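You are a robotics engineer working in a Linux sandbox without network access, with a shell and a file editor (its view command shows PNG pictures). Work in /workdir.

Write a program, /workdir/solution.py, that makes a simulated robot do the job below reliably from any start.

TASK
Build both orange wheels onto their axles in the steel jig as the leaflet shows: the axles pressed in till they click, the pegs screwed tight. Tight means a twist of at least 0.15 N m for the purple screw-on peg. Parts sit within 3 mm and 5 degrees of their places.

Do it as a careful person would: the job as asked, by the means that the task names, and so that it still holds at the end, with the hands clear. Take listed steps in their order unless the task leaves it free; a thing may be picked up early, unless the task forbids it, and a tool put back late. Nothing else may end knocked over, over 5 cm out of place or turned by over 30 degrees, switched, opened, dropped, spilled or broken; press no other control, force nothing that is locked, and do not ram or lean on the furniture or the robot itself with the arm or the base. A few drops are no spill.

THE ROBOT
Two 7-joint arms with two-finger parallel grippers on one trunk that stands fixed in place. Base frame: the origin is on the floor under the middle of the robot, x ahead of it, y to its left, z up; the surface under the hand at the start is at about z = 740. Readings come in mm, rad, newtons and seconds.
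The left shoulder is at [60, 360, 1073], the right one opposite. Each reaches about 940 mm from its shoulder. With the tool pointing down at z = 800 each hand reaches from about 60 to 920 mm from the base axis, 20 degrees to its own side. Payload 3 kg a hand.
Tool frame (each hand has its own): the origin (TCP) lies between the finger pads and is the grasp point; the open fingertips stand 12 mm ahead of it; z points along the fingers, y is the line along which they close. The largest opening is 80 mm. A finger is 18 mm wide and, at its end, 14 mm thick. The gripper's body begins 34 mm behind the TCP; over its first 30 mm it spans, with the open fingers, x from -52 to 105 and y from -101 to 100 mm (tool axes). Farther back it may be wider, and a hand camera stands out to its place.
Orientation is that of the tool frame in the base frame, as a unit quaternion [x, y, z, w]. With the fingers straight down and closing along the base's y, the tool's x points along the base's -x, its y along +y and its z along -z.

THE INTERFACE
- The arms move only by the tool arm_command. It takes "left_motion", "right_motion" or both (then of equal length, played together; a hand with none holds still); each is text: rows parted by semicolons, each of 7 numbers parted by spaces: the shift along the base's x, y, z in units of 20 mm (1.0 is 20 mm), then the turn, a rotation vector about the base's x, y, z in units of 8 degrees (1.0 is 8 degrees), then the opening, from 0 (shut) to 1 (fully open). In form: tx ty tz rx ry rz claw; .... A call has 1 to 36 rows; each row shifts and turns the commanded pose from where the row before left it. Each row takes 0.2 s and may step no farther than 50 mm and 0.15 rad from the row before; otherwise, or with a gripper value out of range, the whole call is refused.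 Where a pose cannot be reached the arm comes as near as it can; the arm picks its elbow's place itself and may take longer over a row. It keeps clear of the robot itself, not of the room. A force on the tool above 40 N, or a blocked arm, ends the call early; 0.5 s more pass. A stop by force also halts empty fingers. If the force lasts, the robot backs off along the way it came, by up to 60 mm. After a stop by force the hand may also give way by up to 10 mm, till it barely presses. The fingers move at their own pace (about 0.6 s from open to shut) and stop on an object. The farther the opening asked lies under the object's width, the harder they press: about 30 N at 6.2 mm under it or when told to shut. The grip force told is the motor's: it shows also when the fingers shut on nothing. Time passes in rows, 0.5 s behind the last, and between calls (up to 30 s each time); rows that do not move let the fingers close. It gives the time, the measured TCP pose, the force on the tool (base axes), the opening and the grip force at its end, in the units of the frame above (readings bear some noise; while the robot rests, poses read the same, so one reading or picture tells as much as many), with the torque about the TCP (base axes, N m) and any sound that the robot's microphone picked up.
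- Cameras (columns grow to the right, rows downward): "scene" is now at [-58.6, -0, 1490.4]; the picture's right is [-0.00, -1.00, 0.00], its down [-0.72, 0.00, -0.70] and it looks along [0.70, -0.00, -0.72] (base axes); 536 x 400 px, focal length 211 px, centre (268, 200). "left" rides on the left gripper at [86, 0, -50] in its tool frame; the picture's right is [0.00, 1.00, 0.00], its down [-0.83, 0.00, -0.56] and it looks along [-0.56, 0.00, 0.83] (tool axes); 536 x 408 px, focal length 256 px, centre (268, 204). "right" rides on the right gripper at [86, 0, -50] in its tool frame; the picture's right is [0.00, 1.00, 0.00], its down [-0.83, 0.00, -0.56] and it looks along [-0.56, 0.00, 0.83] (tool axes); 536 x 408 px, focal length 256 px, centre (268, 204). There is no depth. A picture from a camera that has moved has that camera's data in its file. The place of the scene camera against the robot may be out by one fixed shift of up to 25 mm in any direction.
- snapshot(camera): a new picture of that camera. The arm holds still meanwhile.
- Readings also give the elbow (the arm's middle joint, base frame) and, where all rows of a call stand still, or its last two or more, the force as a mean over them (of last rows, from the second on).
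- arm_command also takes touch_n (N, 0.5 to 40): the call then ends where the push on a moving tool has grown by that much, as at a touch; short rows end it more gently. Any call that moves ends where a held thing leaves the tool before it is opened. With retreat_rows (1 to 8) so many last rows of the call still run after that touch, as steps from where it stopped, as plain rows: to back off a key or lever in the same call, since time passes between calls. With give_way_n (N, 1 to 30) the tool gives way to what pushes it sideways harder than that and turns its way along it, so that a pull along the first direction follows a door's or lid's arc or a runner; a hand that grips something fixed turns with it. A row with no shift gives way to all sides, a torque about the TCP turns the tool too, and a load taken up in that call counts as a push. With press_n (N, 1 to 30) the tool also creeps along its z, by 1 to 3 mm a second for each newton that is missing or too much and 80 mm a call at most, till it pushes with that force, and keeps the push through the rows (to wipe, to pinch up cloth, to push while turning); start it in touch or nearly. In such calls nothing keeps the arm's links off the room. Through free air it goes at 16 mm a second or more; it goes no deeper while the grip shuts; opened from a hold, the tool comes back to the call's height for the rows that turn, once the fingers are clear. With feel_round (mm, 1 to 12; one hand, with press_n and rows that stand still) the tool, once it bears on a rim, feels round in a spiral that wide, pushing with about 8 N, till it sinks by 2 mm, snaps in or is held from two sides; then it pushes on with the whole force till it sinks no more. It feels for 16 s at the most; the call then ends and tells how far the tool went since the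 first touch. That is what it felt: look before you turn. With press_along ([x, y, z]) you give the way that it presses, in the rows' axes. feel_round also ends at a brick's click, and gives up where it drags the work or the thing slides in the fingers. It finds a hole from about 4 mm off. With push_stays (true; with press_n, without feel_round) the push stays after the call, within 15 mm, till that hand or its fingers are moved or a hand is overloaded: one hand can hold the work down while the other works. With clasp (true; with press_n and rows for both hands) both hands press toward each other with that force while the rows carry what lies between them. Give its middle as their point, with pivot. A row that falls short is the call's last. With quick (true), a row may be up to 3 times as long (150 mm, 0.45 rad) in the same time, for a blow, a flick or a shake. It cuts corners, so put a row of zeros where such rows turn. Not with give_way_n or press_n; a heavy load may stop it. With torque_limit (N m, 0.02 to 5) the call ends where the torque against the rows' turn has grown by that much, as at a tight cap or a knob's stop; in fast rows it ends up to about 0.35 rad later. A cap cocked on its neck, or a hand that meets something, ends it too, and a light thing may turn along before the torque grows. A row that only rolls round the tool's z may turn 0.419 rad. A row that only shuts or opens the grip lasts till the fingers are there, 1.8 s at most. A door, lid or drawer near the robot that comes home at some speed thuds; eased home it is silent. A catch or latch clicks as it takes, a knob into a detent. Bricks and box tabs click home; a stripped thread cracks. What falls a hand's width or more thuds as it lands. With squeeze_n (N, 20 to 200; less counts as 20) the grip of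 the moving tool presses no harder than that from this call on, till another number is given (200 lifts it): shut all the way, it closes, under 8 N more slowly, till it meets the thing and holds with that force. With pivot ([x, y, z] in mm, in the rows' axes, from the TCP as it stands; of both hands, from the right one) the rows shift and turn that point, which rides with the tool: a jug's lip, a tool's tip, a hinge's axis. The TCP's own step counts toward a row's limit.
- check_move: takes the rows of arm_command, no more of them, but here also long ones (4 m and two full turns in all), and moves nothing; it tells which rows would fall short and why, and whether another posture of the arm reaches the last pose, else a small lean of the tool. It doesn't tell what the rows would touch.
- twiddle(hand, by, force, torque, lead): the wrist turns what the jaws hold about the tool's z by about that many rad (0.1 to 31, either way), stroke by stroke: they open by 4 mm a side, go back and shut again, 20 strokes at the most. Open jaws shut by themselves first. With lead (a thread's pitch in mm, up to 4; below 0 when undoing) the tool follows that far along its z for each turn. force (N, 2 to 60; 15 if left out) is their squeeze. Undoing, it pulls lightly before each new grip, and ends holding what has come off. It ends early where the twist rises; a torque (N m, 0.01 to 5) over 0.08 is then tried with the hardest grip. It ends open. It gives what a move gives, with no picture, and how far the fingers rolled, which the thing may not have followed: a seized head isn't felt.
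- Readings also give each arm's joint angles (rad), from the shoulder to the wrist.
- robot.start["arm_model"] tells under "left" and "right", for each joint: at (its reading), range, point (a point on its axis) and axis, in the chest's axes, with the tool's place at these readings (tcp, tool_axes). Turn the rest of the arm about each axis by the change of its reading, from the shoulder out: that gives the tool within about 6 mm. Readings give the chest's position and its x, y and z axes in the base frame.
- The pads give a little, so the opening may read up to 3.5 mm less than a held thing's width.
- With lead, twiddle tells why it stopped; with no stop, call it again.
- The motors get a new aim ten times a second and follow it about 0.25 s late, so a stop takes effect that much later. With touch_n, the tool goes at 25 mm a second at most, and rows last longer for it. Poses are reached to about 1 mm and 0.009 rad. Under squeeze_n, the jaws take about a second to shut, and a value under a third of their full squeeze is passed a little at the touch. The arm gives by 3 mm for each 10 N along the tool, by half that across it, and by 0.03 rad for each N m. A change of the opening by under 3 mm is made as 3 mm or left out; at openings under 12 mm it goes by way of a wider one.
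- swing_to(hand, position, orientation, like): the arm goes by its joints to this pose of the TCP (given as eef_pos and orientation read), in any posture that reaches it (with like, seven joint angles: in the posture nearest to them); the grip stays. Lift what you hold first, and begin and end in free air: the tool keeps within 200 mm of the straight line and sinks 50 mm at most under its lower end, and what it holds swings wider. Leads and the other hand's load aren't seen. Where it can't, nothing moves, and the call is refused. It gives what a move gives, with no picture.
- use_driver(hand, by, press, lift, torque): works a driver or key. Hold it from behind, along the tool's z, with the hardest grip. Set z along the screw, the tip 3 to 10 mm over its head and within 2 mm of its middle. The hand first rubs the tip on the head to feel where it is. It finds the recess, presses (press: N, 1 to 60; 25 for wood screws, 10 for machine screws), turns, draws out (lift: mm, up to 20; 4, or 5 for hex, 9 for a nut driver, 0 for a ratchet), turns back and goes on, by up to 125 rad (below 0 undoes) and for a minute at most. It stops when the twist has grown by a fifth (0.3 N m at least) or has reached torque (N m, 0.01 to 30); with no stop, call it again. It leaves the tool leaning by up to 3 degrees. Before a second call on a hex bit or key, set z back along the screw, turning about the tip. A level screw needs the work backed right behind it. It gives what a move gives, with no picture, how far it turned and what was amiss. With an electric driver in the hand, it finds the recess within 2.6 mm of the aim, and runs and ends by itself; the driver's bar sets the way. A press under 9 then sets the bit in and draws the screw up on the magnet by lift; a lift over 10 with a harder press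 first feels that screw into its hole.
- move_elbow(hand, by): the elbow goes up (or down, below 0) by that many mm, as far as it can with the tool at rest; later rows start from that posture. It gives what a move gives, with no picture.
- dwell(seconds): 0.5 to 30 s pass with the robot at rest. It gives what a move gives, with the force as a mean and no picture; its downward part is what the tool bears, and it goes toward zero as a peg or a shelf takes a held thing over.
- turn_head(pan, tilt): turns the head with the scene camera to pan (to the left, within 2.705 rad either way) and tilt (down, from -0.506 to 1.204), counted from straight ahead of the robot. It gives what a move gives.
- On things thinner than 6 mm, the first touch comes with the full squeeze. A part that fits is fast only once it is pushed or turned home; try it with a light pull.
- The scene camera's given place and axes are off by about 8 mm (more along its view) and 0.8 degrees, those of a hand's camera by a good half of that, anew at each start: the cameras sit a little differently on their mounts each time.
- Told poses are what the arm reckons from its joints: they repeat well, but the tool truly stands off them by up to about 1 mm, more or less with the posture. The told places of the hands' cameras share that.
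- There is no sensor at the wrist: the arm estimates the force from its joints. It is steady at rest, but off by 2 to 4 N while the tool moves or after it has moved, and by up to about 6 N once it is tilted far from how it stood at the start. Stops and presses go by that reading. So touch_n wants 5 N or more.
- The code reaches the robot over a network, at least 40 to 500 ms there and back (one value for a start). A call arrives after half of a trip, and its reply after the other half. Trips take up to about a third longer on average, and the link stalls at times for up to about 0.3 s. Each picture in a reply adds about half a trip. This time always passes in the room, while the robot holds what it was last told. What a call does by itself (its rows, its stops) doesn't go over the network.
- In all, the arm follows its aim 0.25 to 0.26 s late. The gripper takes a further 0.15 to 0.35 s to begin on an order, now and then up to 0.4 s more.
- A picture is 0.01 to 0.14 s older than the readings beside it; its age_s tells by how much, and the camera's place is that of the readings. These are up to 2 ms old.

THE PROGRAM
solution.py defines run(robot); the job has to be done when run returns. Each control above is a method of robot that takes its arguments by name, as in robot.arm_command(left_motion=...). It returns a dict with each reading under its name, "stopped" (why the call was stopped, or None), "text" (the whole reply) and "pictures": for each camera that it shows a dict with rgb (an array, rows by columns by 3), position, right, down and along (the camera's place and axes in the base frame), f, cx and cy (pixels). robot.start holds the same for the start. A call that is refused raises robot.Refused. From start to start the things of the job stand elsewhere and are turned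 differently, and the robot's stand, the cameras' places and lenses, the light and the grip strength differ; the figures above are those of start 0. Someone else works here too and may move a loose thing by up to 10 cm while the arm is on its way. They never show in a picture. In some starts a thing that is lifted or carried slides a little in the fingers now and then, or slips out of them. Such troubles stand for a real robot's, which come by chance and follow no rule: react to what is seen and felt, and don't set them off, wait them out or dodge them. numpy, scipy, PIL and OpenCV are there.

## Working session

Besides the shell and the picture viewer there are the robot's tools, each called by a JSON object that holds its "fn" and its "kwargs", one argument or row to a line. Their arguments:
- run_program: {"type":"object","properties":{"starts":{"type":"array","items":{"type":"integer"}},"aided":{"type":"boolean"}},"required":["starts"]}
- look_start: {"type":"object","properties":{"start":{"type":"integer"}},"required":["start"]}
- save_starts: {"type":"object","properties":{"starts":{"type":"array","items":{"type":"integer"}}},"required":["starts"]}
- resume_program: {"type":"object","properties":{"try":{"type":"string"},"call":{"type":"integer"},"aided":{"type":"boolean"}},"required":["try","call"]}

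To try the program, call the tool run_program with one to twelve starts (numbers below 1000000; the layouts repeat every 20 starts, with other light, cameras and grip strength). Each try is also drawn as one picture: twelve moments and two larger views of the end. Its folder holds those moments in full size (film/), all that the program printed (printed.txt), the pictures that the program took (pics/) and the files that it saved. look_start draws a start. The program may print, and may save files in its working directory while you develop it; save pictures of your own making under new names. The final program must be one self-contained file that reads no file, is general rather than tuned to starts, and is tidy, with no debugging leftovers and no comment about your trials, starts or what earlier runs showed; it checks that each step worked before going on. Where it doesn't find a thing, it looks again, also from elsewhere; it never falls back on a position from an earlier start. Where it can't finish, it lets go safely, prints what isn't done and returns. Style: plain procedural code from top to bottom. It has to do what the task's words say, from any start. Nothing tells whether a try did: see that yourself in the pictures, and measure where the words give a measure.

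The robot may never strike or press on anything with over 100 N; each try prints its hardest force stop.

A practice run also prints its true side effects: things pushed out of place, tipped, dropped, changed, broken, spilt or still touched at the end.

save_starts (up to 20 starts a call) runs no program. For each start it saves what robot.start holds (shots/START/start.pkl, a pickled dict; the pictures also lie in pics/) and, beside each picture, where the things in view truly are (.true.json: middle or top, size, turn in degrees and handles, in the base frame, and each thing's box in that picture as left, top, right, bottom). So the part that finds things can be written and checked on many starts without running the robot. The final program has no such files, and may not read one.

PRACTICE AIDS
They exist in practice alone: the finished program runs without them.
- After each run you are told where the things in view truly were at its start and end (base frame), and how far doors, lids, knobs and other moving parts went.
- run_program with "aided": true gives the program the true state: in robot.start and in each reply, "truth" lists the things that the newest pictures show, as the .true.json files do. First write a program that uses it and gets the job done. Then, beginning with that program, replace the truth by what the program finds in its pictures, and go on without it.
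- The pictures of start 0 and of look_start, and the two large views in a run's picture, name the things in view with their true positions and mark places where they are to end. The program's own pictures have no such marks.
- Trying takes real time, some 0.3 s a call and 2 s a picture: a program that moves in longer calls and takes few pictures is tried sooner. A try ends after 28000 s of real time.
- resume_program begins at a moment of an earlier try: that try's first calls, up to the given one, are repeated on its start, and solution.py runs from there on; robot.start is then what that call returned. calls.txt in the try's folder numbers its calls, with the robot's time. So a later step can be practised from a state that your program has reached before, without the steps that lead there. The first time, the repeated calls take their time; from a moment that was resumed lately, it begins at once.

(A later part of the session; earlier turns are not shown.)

```bash
cd /workdir/dev && sed -n 930,1391p main.py; cat drop2.py; cat tail.py
```

```text
        now = max(awkwardness(hand, place, turn, gap, points) for gap in grip_gaps(part))
        return now + later + tried + abs(grip[2]) * (4 if is_two_sided(kind) else .5)

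    yaws, offsets = outward(hand, part["place"]) + np.arange(0, 360, 15) * DEG, [0]
    if is_lying(part):
        yaws = np.arctan2(part["axis"][1], part["axis"][0]) + np.array([0, np.pi])
    if "axle" in kind:
        offsets += [6, 12] + [-18, 20] * is_lying(part)
    elif part["loose"] and kind not in ("wheel", "peg"):
        offsets += [-5, 5]
    grip = min(itertools.product(yaws, leans, offsets), key=cost)
    return grip, cost(grip)


def choose_hand(part, stack):
    """The hand on the part's side; near the middle, the one that gets the better grip."""
    hands = {hand_for(part["place"] + aside * part["loose"] * BOARD["axes"][1]) for aside in (-130, 130)}
    return hands.pop() if len(hands) == 1 else min(SIDE, key=lambda hand: plan_grip(hand, part, stack)[1])


def locate(views, part):
    """Corrects a part's pose from near views. Tells whether it is about where it was thought to be."""
    kind, axis = part["kind"], Z
    if part["loose"]:
        spread = RANDOM.normal(size=(2, 1200, 3)) * np.linspace(0, 1, 1200)[:, None]
        place, axis, score = fit_pose(views, kind, part["place"] + 5 * spread[0], part["axis"] + .15 * spread[1])
    elif part["place"][2] > part["home"][2] + 1:        # an axle on the rim of its holder
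        return True
    else:
        kind = "holder" if "axle" in kind else kind
        place, score = fit_level(views, kind, at_height(part["place"], BOARD["place"][2] + WAITING[kind]), 2.5)
        place = at_height(place, part["place"][2])
    turned = np.cross(axis, part["axis"]) if is_two_sided(kind) else axis - part["axis"]
    near = np.linalg.norm(place - part["place"]) + 20 * np.linalg.norm(turned) < 8
    if score < KINDS[kind]["sure"]:
        (place, axis, score), near = find_loose(views, part), False
        part.update(loose=True, lost=is_plain(kind) or score < 1.15 * KINDS[kind]["sure"])
    if part["lost"]:
        part["missed"] += [place for place in part["unseen"] if apart(place, part["place"]) < 8]
        part["unseen"].append(part["place"])
        raise Trouble("it does not show where it was")
    part.update(place=place, axis=axis)
    return near


def come_down(hand, part, place, turn, gap):
    """Lowers the hand toward a part. By a loose one, where anything may stand, it feels its way."""
    guard = dict(touch_n=10) if part["loose"] else {}
    if move(hand, [(place, turn, gap)], 25, 2, **guard):
        raise Trouble("something is in the way of the hand")


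def hover(hand, part, place, turn, gap):
    """Brings the hand to a pose over a part, or as much higher as the things round it ask for."""
    points = round_about(part)
    while room(place, turn, gap, points) < 4:
        place = place + Z * 5
    travel(hand, place + Z * 40 * part["loose"], turn, gap)
    if part["loose"]:
        come_down(hand, part, place, turn, gap)


def look_closely(hand, part, place, turn):
    """Views of a part from over the pose that is to grip it; a loose one is seen from two sides."""
    twist = unfold(hand, place, turn)[6] - outward(hand, place) + SIDE[hand] * 45 * DEG
    aslant = turn * Rot.from_rotvec(Z * np.sign(twist) * 60 * DEG)
    views = []
    for up, posture, gap in [(90, aslant, 70)] * part["loose"] + [(55, turn, 47)]:
        hover(hand, part, place + Z * up, posture, gap)
        views.append(look(hand))
    return views


def draw_aside(hand, part):
    """Draws a part that cannot be gripped where it lies to open ground, under the shut fingertips."""
    top, foot = (part["place"] + up * Z * under(part["kind"], -up * part["axis"][2]) for up in (1, -1))
    points = round_about(part)
    points = np.vstack([np.zeros(3), points[points[:, 2] > foot[2] + 4]])
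    options = []
    for way in heading(np.arange(0, 360, 30) * DEG + RANDOM.uniform()) * 35:
        free = sum(min(50, apart(points, foot + share * way).min()) for share in (.2, .5, 1))
        edge = abs(ground(foot + 1.3 * way, -1) - foot[2])
        for yaw, lean in itertools.product(range(0, 360, 15), (0, 15, -15, -30, -42)):
            turn = pointing(yaw * DEG, lean * DEG)
            place = top - turn.apply([np.sign(lean) * 6, 0, FINGERTIP])
            path = (place, place + .4 * way, place + way + foot - top)      # the fingers sink if it stays behind
            cost = max(awkwardness(hand, at, turn, 0, points) for at in path)
            options.append((cost + abs(lean) / 2 + 4 * edge - 2 * free, way, place, turn))
    _, way, place, turn = min(options, key=lambda option: option[0])
    part.update(lost=True, hindered=[])
    hover(hand, part, place + Z * 15, turn, 0)
    move(hand, [(place - Z * 5, turn, 0)], 3, touch_n=5)
    shift(hand, way, step=3, press_n=5, press_along=[0, 0, -1])
    shift(hand, Z * 20, step=5)


def reach_over(hand, part, stack):
    """Brings the open fingers just over a part. Gives the grip to take it with."""
    kind, located, trusted = part["kind"], False, False
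    for _ in range(6):
        grip, _ = plan_grip(hand, part, stack)
        if (part["loose"] and len(part["hindered"]) > 1) or (located and not has_room(part, grip)):
            draw_aside(hand, part)
            raise Trouble("it lay where the fingers had no room")
        part["hindered"].append(grip_pose(part, *grip)[1])      # it counts as such until it has worked
        located = locate(look_closely(hand, part, *grip_pose(part, *grip)), part)
        if located and has_room(part, grip):
            place, turn = grip_pose(part, *grip)
            over = part["place"][2] + under(kind, -part["axis"][2]) + FINGERTIP
            come_down(hand, part, at_height(place, max(over, place[2]) + 8), turn, opening(kind))
            if trusted or not part["loose"] or is_still_there(look(hand), part):
                return grip
            trusted = True
        part["hindered"].pop()
    part.update(lost=True, missed=part["missed"] + [part["place"]] * is_plain(kind))
    raise Trouble("it does not keep still")


def pick_up(hand, part, stack):
    """Grips a part, checks the grip by its width, and notes how the part sits. Tells if it can be built in so."""
    kind = part["kind"]
    width, gap = KINDS[kind]["grip"][0], opening(kind)
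    park(OTHER[hand])
    yaw, lean, offset = reach_over(hand, part, stack)
    place, turn = grip_pose(part, yaw, lean, offset)
    if move(hand, [(place, turn, gap)], 5, touch_n=6):
        if reading(hand, "eef_pos")[2] > place[2] + (2 if kind == "wheel" else 3.5):
            part["lost"] = len(part["hindered"]) > 1 and not part["loose"]
            raise Trouble("something is in the way of the fingers")
        shift(hand, Z * 1.5)
    set_jaws(hand, 0)
    if not -4.5 < reading(hand, "finger_gap") - width < 3:
        part["lost"] = True
        part["missed"] += [part["place"]] * int(reading(hand, "finger_gap") < 3)
        set_jaws(hand, gap)
        raise Trouble("the fingers did not close on it")
    tcp, turn = pose_of(hand)
    ARMS[hand]["load"] = dict(part=part, place=turn.inv().apply(part["place"] - tcp) * (1, 0, 1),
                              axis=unit(turn.inv().apply(part["axis"]) * (1, 0, 1)))
    part.update(unseen=[], missed=[], hindered=[])
    return is_upright(part) and not (is_two_sided(kind) and (offset or lean < -35 * DEG))


def is_still_there(view, part):
    """Whether a part shows at its place about as well as anywhere round it."""
    near = np.array(list(itertools.product(np.linspace(-1.2, 1.2, 5), repeat=2)))
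    offsets = np.vstack([near, RANDOM.normal(size=(400, 2)) * 4])
    scores = likeness([view], part["kind"], part["place"] + offsets @ [X, Y], part["axis"])
    return scores[:len(near)].max() > max(.8 * KINDS[part["kind"]]["sure"], scores.max() - .1)


def check_load(view, knocked):
    """Sees whether the held part has slid between the pads and, if it is large or was knocked, tipped."""
    load = ARMS[view["hand"]]["load"]
    kind, turn = load["part"]["kind"], view["turn"]
    view = dict(view, free=np.pad(np.ones_like(view["free"][3:-3, 3:-3]), 3))
    down = unit(turn.inv().apply(-Z) * (1, 0, 1))
    ways = np.ones(3) if knocked or kind in ("wheel", "peg") else X

    def moved(changes):
        return (load["place"] + changes[:, :2] @ [down, np.cross(Y, down)],
                Rot.from_rotvec(changes[:, 2:] * Y).apply(load["axis"]))

    def score(changes):
        places, axes = moved(changes * ways)
        doubt = np.log1p((changes / (1.5, .3, .03)) ** 2) @ (.015, .05, .025) * KINDS[kind]["sure"]
        return likeness([view], kind, view["tcp"] + turn.apply(places), turn.apply(axes)) - doubt

    seeds = RANDOM.normal(size=(2500, 3)) * (6 + KINDS[kind]["grip"][1] / 2, 1, .1) * np.linspace(0, 1.5, 2500)[:, None]
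    seeds[:, 0] = abs(seeds[:, 0])
    change, _ = climb(score, seeds * ways, (.7, .4, .03))
    change *= ways * (abs(change) > (.9, 1.2, 2 * DEG if kind == "wheel" else 4 * DEG))
    (load["place"],), (load["axis"],) = moved(change[None])


def let_go(hand, gap):
    """Opens the fingers; the part is taken to stay where it is."""
    load, (tcp, turn) = ARMS[hand]["load"], pose_of(hand)
    load["part"].update(place=tcp + turn.apply(load["place"]), axis=turn.apply(load["axis"]), loose=True)
    ARMS[hand]["load"] = None
    set_jaws(hand, gap)


def set_down(hand):
    """Sets the held part on the table: upright if the hand can turn that far, or else lying."""
    load = ARMS[hand]["load"]
    part, kind = load["part"], load["part"]["kind"]
    points, gap = obstacles(part), min(80, opening(kind) + (0 if kind == "wheel" else 12))
    steady = .8 * np.arctan2(*KINDS[kind]["size"]) / DEG      # a part less askew than this rights itself
    options = []
    for floor, sign in itertools.product(bare_places(hand), (1, -1)[:1 + is_two_sided(kind)]):
        slant = np.arctan2(sign * load["axis"][0], -sign * load["axis"][2])
        tilts = np.r_[np.linspace(0, slant, 25), slant - np.sign(slant) * np.pi / 2].clip(-1.3, 1.3)
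        for yaw, tilt in itertools.product((-120, -90, -60, 60, 90, 120), tilts):
            turn = pointing(outward(hand, floor) + yaw * DEG, -tilt)
            place = floor + Z * under(kind, np.cos(slant - tilt)) - turn.apply(load["place"])
            place[2] = max(place[2], floor[2] + 3 - turn.apply(corners(0)[:8])[:, 2].min())
            askew = abs(slant - tilt) / DEG
            cost = 20 * askew / steady if askew < steady else 40 + abs(askew - 90) + abs(abs(yaw) - 90)
            options.append((cost + awkwardness(hand, place, turn, gap, points), place, turn, askew < steady))
    if not options:
        raise Trouble("there is no room to set it down")
    _, place, turn, upright = min(options, key=lambda option: option[0])
    travel(hand, place + Z * 25, turn, rest=1)
    shift(hand, -Z * 26, step=2, touch_n=5)
    let_go(hand, gap)
    shift(hand, -turn.apply(Z) * 45, step=15)
    part["axis"] = Z if upright else unit(part["axis"] * (1, 1, 0))
    part["place"] = at_height(part["place"], BOARD["place"][2] - BOARD_THICK + under(kind, part["axis"][2]))


def lower_here(hand):
    """Lowers the held part onto what is under it, and lets go."""
    drop = ARMS[hand]["place"][2] - BOARD["place"][2]
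    shift(hand, -Z * drop, step=3, touch_n=6)
    let_go(hand, opening(ARMS[hand]["load"]["part"]["kind"]))
    shift(hand, Z * 80, step=15)


# ---------------------------------------------------------------------------------------------
# Building
# ---------------------------------------------------------------------------------------------
def plan_stack(colour, spacer):
    """What goes onto the axle of that colour, in the leaflet's order, with the height of each part's foot."""
    socket, axle = all_of(f"{colour} socket")[0], f"{colour} axle"
    mouth = socket["place"] + Z * KINDS[socket["kind"]]["size"][1]
    steps, level = [(axle, mouth[2] - SOCKET_DEPTH)], mouth[2] - SOCKET_DEPTH + HEAD_THICK
    for kind in (spacer, "bearing", "core tube", "bearing", spacer, "peg"):
        steps.append((kind, level))
        level += 2 * KINDS[kind]["size"][1]
    steps.insert(4, ("wheel", steps[2][1]))
    socket["stack"] = dict(name=axle, place=mouth, steps=steps, mark=socket, hand=hand_for(mouth), done=0,
                           tip=steps[0][1] + 2 * KINDS[axle]["size"][1])
    return socket["stack"]


def sight_stack(view, stack):
    """Corrects where an axle stands, by the uppermost thing round it that shows well."""
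    kind, height = stack["mark"]["kind"], stack["mark"]["place"][2]
    place, score = fit_level([view], kind, at_height(stack["place"], height), 1.5)
    if score > KINDS[kind]["sure"] and apart(place, stack["place"]) < 4:
        stack["place"] = at_height(.3 * stack["place"] + .7 * place, stack["place"][2])


def holding_at(hand, stack, foot, yaw=0):
    """The pose that holds the load upright on the line of an axle, its foot at that height."""
    load, turn = ARMS[hand]["load"], ARMS[hand]["turn"]
    turn = Rot.from_rotvec(Z * yaw) * swing(turn.apply(load["axis"]), Z) * turn
    return at_height(stack["place"], foot + KINDS[load["part"]["kind"]]["size"][1]) - turn.apply(load["place"]), turn


def foot_of_load(hand):
    load, (tcp, turn) = ARMS[hand]["load"], pose_of(hand)
    return tcp + turn.apply(load["place"] - load["axis"] * KINDS[load["part"]["kind"]]["size"][1])


def put_on(hand, stack, seat):
    """Slips the held part over the axle, or presses a held axle into its socket, and lets go."""
    part = ARMS[hand]["load"]["part"]
    kind, clicks = part["kind"], NOW["clicks"]
    mouth = stack["place"][2] if "axle" in kind else stack["tip"]
    points = obstacles(part, stack)
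    yaw = min(np.arange(-180, 180, 15) * DEG, key=lambda yaw: abs(yaw) / DEG / 10 + awkwardness(
        hand, *holding_at(hand, stack, depths(hand, stack, seat)[0], yaw), opening(kind), points))
    for attempt in range(4):
        above = 12 if is_two_sided(kind) else 25
        travel(hand, *holding_at(hand, stack, mouth + above, 0 if attempt else yaw))
        view = look(hand)
        if kind != "silver axle":       # it mirrors what is round it, and is placed by touch alone
            check_load(view, attempt > 0)
        if kind not in ("wheel", "peg"):
            sight_stack(view, stack)
        near = mouth + (20 if "axle" in kind else 4)
        move(hand, [(*holding_at(hand, stack, near), 0)], 20)
        aside = np.clip(stack["place"] - foot_of_load(hand), -2, 2) * (.6, .6, 0)
        goal, enough = depths(hand, stack, seat)
        place, turn = holding_at(hand, stack, near)
        move(hand, [(place + aside - Z * down, turn, 0) for down in (2, near - goal)], 4, touch_n=9)
        for _ in range(2):
            if foot_of_load(hand)[2] > enough and NOW["clicks"] <= clicks:
                press(hand, 10, feel_round=3 + attempt)
        if "axle" in kind:
            for force in (17, 22, 27):
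                if NOW["clicks"] <= clicks:
                    press(hand, force)
        if NOW["clicks"] > clicks if "axle" in kind else foot_of_load(hand)[2] < enough:
            let_go(hand, opening(kind))
            return
        shift(hand, Z * (mouth + above - foot_of_load(hand)[2]), step=10)
    raise Trouble("it does not go on")


def depths(hand, stack, seat):
    """How low the held part's foot is to be brought, and how low it must come to be safely on."""
    kind = ARMS[hand]["load"]["part"]["kind"]
    if "axle" in kind or kind == "wheel":
        return seat - 1, seat + 3
    if kind == "peg":
        return stack["tip"] - THREAD_LEAD_IN - 2, stack["tip"] - THREAD_LEAD_IN + 1.2
    top = max(foot + 2 * KINDS[below]["size"][1] for below, foot in stack["steps"][1:stack["done"]] + [(kind, 0)])
    tcp_over_foot = holding_at(hand, stack, 0)[0][2]
    goal = max(max(seat, top) + max(0, 16 - tcp_over_foot), stack["tip"] - PALM - tcp_over_foot)
    return goal, max(goal + 2, stack["tip"] - 2 * KINDS[kind]["size"][1] - 6)


def height_on_axle(hand, stack, kind, seat):
    """Looks from above at how far over its seat a part is on an axle. Gives None if it is not there."""
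    arm, half = ARMS[hand], KINDS[kind]["size"][1]
    place = at_height(arm["place"], stack["tip"] + (80 if kind == "peg" else 40))
    move(hand, [(place - Z * 10, arm["turn"], arm["gap"]), (place, arm["turn"], max(arm["gap"], 45))], 30, 3)
    view = look(hand)

    def score(poses):
        doubt = np.log1p((poses[:, [0, 1, 3, 4]] / (.6, .6, .03, .03)) ** 2).sum(1) * .04
        places = at_height(stack["place"], seat + half) + poses[:, :3]
        return likeness([view], kind, places, unit(Z + poses[:, 3:] @ [X, Y])) - doubt

    seeds = RANDOM.normal(size=(1500, 5)) * (.6, .6, 0, .1, .1) * RANDOM.uniform(0, 1.5, (1500, 1))
    seeds[:, 2] = RANDOM.uniform(-2, stack["tip"] - seat + 1, len(seeds))
    pose, best = climb(score, seeds, (.4, .4, .7, .02, .02))
    return pose[2] if best > .7 * KINDS[kind]["sure"] else None


def push_down(hand, stack, kind, seat):
    """Pushes a ring that hangs on an axle down with the fingertips, one on either side of the axle."""
    top = max(seat + 2 * KINDS[kind]["size"][1] + FINGERTIP - 1, stack["tip"] - PALM)
    travel(hand, at_height(stack["place"], stack["tip"] + 32), ARMS[hand]["turn"], 22 if kind == "wheel" else 10)
    shift(hand, Z * (top - ARMS[hand]["place"][2]), step=4, touch_n=12)


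def is_seated(hand, part, stack, seat, felt):
    """Checks that a part has come down onto its seat; felt tells that it was let go safely on the axle."""
    kind = part["kind"]
    if "axle" in kind:
        return felt
    for limit in (2.5, 3.5, 6):
        over = height_on_axle(hand, stack, kind, seat)
        if over is None:
            return felt
        if kind == "peg" or over < limit:
            return True
        push_down(hand, stack, kind, seat)
    part.update(place=at_height(stack["place"], seat + over + KINDS[kind]["size"][1]), axis=Z, loose=True, lost=False)
    return False


def build_in(stack, kind, seat):
    """Gets one part onto its axle, looking for it and standing it up again as often as need be."""
    left = BOARD["axes"][1] * SIDE[stack["hand"]]
    part = max((thing for thing in all_of(kind) if not thing["stack"]), key=lambda thing: thing["place"] @ left)
    hand = stack["hand"]
    for _ in range(20):
        if NOW["knocks"] > 4:
            raise Trouble("the arms keep running into something")
        if part["lost"]:
            seek(part)
        try:
            if ARMS[hand]["load"]:
                set_down(hand)
                continue
            hand = choose_hand(part, stack)
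            if not pick_up(hand, part, stack):
                continue
            put_on(hand, stack, seat)
            felt = True
        except Trouble as trouble:
            print(f"The {kind} for the {stack['name']}: {trouble}.")
            if not part["lost"] or apart(part["place"], stack["place"]) > 25:
                continue
            felt = False
        if is_seated(hand, part, stack, seat, felt):
            part.update(place=at_height(stack["place"], seat + KINDS[kind]["size"][1]), axis=Z, stack=stack, lost=False)
            if kind != "core tube" and "axle" not in kind:
                stack["mark"] = part
            return part
    raise Trouble(f"the {kind} does not get onto the {stack['name']}")


def screw_tight(stack, peg, seat):
    """Turns the peg down its thread till the twist has risen and the peg is seen to sit on the spacer."""
    hand, half = stack["hand"], KINDS["peg"]["size"][1]
    over = stack["tip"] - THREAD_LEAD_IN - seat
    park(OTHER[hand])
    for limit in (2.2, 2.6, 3, 3):
        peg["place"] = at_height(stack["place"], seat + over + half)
        travel(hand, peg["place"] + Z * (half + 40), pointing(outward(hand, peg["place"])), opening("peg"))
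        sight_stack(look(hand), stack)
        turn = ARMS[hand]["turn"]
        top = at_height(stack["place"], seat + over + 2 * half)
        move(hand, [(top + Z * 20, turn, opening("peg"))], 20)
        move(hand, [(top - Z * 10, turn, opening("peg"))], 5, touch_n=6)
        for _ in range(3):
            stopped = note(NOW["robot"].twiddle(hand=hand, by=20, force=20, torque=TWIST, lead=THREAD_PITCH))
            if stopped:
                break
        forget_aim(hand)
        set_jaws(hand, opening("peg"))
        over = height_on_axle(hand, stack, "peg", seat)
        if over is None:
            break
        if "rose to the torque" in stopped and over < limit:
            peg["place"] = at_height(stack["place"], seat + half)
            return
    raise Trouble(f"the peg on the {stack['name']} does not get tight")


def keep_home(stacks):
    """If an axle has been heard to pop out, presses on one after the other till it has clicked in again."""
    built = [stack for stack in stacks if stack["done"]]
    for stack in built:
        if NOW["clicks"] < len(built):
            hand, pegged = stack["hand"], stack["mark"]["kind"] == "peg"
            height = stack["mark"]["place"][2] + KINDS["peg"]["size"][1] if pegged else stack["tip"]
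            top = at_height(stack["place"], height)
            park(OTHER[hand])
            travel(hand, top + Z * (FINGERTIP + 20), pointing(outward(hand, top)), 10 * pegged)
            shift(hand, -Z * 22, step=4, touch_n=8)
            press(hand, 25)
    if NOW["clicks"] < len(built):
        raise Trouble("an axle has come out of its socket")


def clear_hands():
    """Sets down what is still held, and takes both hands away from the work."""
    for hand in SIDE:
        for get_rid in (set_down, lower_here):
            with contextlib.suppress(Trouble, NOW["robot"].Refused):
                if ARMS[hand]["load"]:
                    get_rid(hand)
        with contextlib.suppress(Trouble, NOW["robot"].Refused):
            if BOARD:
                park(hand)


def run(robot):
    for known in (NOW, ARMS, MOUNT, BOARD, THINGS):
        known.clear()
    NOW.update(robot=robot, readings=robot.start, clicks=0, knocks=0)
    for hand in SIDE:
        ARMS[hand] = dict(gap=min(80., float(reading(hand, "finger_gap"))), load=None, parked=False, short=0)
        forget_aim(hand)
    stacks = []
    try:
        find_board()
        take_stock()
        stacks = [plan_stack("silver", "gold spacer"), plan_stack("black", "red spacer")]
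        for step, stack in itertools.product(range(len(stacks[0]["steps"])), stacks):
            kind, seat = stack["steps"][step]
            part = build_in(stack, kind, seat)
            if kind == "peg":
                screw_tight(stack, part, seat)
            stack["done"] += 1
            keep_home(stacks)
        print("Both wheels are built, the axles have clicked in and the pegs are tight.")
    except (Trouble, robot.Refused) as trouble:
        print(f"Stopped: {trouble}.")
        for stack in stacks:
            missing = [kind for kind, _ in stack["steps"][stack["done"]:]]
            print(f"Not done on the {stack['name']}: {', '.join(missing) or 'nothing'}.")
        if not stacks:
            print("Neither wheel is built.")
    clear_hands()


# ---- forced drops, at random ----
_put_on, _screw, _build, _clear = put_on, screw_tight, build_in, clear_hands
def _plan():
    if 'plan' not in _D:
        r = np.random.default_rng(_D['noise'])
        _D['plan'] = {int(k): (round(r.uniform(.05, .9), 2), int(r.choice([0, 0, 15, -15, 30]))) for k in r.choice(np.arange(_FIRST, _LAST + 1), _COUNT, replace=False)}
    return _D['plan']
def put_on(hand, stack, seat):
    part = ARMS[hand]['load']['part']; plan = _plan()
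    if _D['k'] in plan and not part.get('tested'):
        part['tested'] = True; share, tilt = plan[_D['k']]
        if part['kind'] == 'wheel': tilt = 0
        arm = ARMS[hand]; goal, turn = holding_at(hand, stack, stack['tip'] + 12 - 30 * ('axle' in part['kind']))
        top = at_height(arm['place'], goal[2]); gap = KINDS[part['kind']]['grip'][0] + 4
        at = top + share * (goal - top)
        print('FORCED', part['kind'], '%s/%s' % (share, tilt))
        move(hand, [(top, arm['turn'], 0), (at, arm['turn'] * Rot.from_rotvec(Y * tilt * DEG), 0)], 35)
        part.update(place=at, lost=True); arm['load'] = None
        move(hand, [(at + Z * 10 + (goal - top) * .1 * (.9 > share > .1), arm['turn'], gap)], 8)
        raise Trouble('dropped')
    return _put_on(hand, stack, seat)
def screw_tight(stack, peg, seat): pass
def build_in(stack, kind, seat):
    _D['k'] = _D.get('k', 0) + 1
    if _D['k'] > max(_plan()): raise Trouble('test over')
    if stack.get('dead'): _log('== build_in (<dead [0 0]> %s 0.0)' % kind); return
    try: return _build(stack, kind, seat)
    except Trouble as t:
        print('GIVEN UP', t); stack['dead'] = True; NOW['clicks'] += 'axle' in kind; _clear()
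def print(*a):
    _log('PRINT', *a)
    if 'GIVEN' in str(a): _b.print(*a)
_FIRST, _LAST, _COUNT = 1, 8, 5


# ---- development only ----
import pickle as _pk, time as _time, traceback as _tb, builtins as _b, sys as _sys
np.set_printoptions(precision=1, suppress=True, linewidth=220)
_D = dict(n=0, calls=0, t=_time.time())
def _log(*a):
    with open('log.txt', 'a') as f: _b.print(*a, file=f)
def print(*a):
    _log('PRINT', *a); _b.print(*a)
def _short(x):
    if isinstance(x, dict):
        return ('<%s %s %s>' % (x['kind'], x['place'], (x['axis'] * 100).round().astype(int)) if 'kind' in x else '<%s %s>' % (x['name'][:6], x['place'][:2]) if 'steps' in x else 'v%s' % x.get('n'))
    if isinstance(x, (list, tuple)): return '(' + ' '.join(_short(y) for y in x) + ')'
    if isinstance(x, (float, np.floating)): return '%.2f' % x
    return str(x)
def _wrap(name, extra=None):
    f = globals()[name]
    def g(*a, **k):
        t = _time.process_time(); before = _short(a)
        if name in ('build_in', 'seek', 'set_down', 'screw_tight', 'push_down', 'draw_aside'): _log('==', name, before)
        r = f(*a, **k)
        _log('  #', name, before, '->', _short(r), extra(*a) if extra else '', '%.1fs' % (_time.process_time() - t))
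        return r
    globals()[name] = g
def _true(v, kind, p):
    c = [t for t in (_D.get('truth') or []) if all(w in t['name'] for w in kind.split()) and (kind != 'wheel' or 'scooter' in t['name'])]
    if not c: return ''
    t = min(c, key=lambda t: np.linalg.norm(t['centre'] - p)); return 'TRUE %s tilt %s' % (np.r_[t['centre'][:2], np.mean(t['foot_top_z'])], t['tilt'])
def _load(v, k=0):
    l = ARMS[v['hand']]['load']; p = v['tcp'] + v['turn'].apply(l['place'])
    return '%s %.1f deg at %s %s' % (l['place'], np.arctan2(l['axis'][0], -l['axis'][2]) / DEG, p, _true(v, l['part']['kind'], p))
for _n, _e in dict(build_in=None, seek=lambda p: _short(p) + _true(0, p['kind'], p['place']), set_down=None, draw_aside=None, screw_tight=None, push_down=None, calibrate=None, find_loose=None, plan_grip=None,
                   locate=lambda v, p: _short(p) + ' %.2f ' % likeness(v, p['kind'], p['place'], p['axis'])[0] + _true(v, p['kind'], p['place']), is_still_there=None, check_load=_load,
                   pick_up=lambda h, p, s: '%s %.1f deg' % (ARMS[h]['load']['place'], np.arctan2(ARMS[h]['load']['axis'][0], -ARMS[h]['load']['axis'][2]) / DEG),
                   sight_stack=lambda v, s: _short(s) + ' %.2f' % likeness([v], s['mark']['kind'], at_height(s['place'], s['mark']['place'][2]))[0], height_on_axle=None,
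                   take_stock=lambda: '%s %s' % (BOARD['place'], [(t['kind'][:8], t['place'].round(1).tolist()) for t in THINGS if t['kind'] not in ('pin', 'plate')])).items():
    _wrap(_n, _e)
_look = look
def look(hand):
    v = _look(hand); v['n'] = _D['n']; return v
class _Robot:
    def __init__(s, robot): s.r = robot; s.start = {k: v for k, v in robot.start.items() if k != 'truth'}; s.Refused = robot.Refused
    def snapshot(s, camera):
        r = s.r.snapshot(camera=camera); _D['n'] += 1; _D['calls'] += 1; _D['truth'] = r.get('truth')
        tag = _sys._getframe(3).f_code.co_name.replace('_', '')
        state = dict(ARMS=ARMS, MOUNT=MOUNT, THINGS=THINGS, BOARD={k: v for k, v in BOARD.items() if k != 'views'})
        _pk.dump(dict(pic=r['pictures'][camera], hand=camera, tag=tag, read={k: v for k, v in NOW['readings'].items() if k != 'pictures'}, truth=r.get('truth'), state=state), open('s%03d_%s.pkl' % (_D['n'], tag), 'wb'))
        return r
    def __getattr__(s, name):
        def call(**k):
            r = getattr(s.r, name)(**k); _D['calls'] += 1
            h = k.get('hand') or ('left' if 'left_motion' in k else 'right'); p = np.array(r[h + '_eef_pos'])
            l = ARMS[h]['load']; R = Rot.from_quat(r[h + '_orientation'])
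            _log(_D['calls'], h[0], {a: b for a, b in k.items() if 'motion' not in a and 'along' not in a and a != 'hand'} or '', p, 'e', p - ARMS[h]['place'], 'F', r[h + '_wrist_force'], 'g', r[h + '_finger_gap'],
                 'foot %s' % (p + R.apply(l['place'] - l['axis'] * KINDS[l['part']['kind']]['size'][1])) if l else '', 'el %d' % r[h + '_elbow'][1], 't', r['time_s'], '%.0f' % (_time.time() - _D['t']),
                 (r['stopped'] or '').split('): ')[-1][:60], *['%s=%s' % (a, r[a]) for a in ('heard', 'fingers rolled', 'strokes') if a in r])
            _pk.dump((_D['calls'], {a: r[a] for a in r if 'joint' in a or 'elbow' in a or 'eef' in a}), open('joints.pkl', 'ab'))
            return r
        return call
_run = run
def run(robot):
    _D['key'] = robot.start['left_eef_pos']; _D['noise'] = int(robot.start['pictures']['scene']['rgb'].sum()); _pk.dump(robot.start['arm_model'], open('model.pkl', 'wb'))
    try: _run(_Robot(robot))
    except Exception: _log(_tb.format_exc()); raise
```

```bash
cd /workdir/dev && cat mk.sh && ./mk.sh && tail -5 ../solution.py && grep -c FORCED ../solution.py
```

```text
#!/bin/bash
# mk.sh [extra tail files]  -> /workdir/solution.py
cd /workdir/dev; cat main.py tail.py "$@" > ../solution.py; python -c "import ast;ast.parse(open('../solution.py').read())"
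_run = run
def run(robot):
    _D['key'] = robot.start['left_eef_pos']; _D['noise'] = int(robot.start['pictures']['scene']['rgb'].sum()); _pk.dump(robot.start['arm_model'], open('model.pkl', 'wb'))
    try: _run(_Robot(robot))
    except Exception: _log(_tb.format_exc()); raise
0
```

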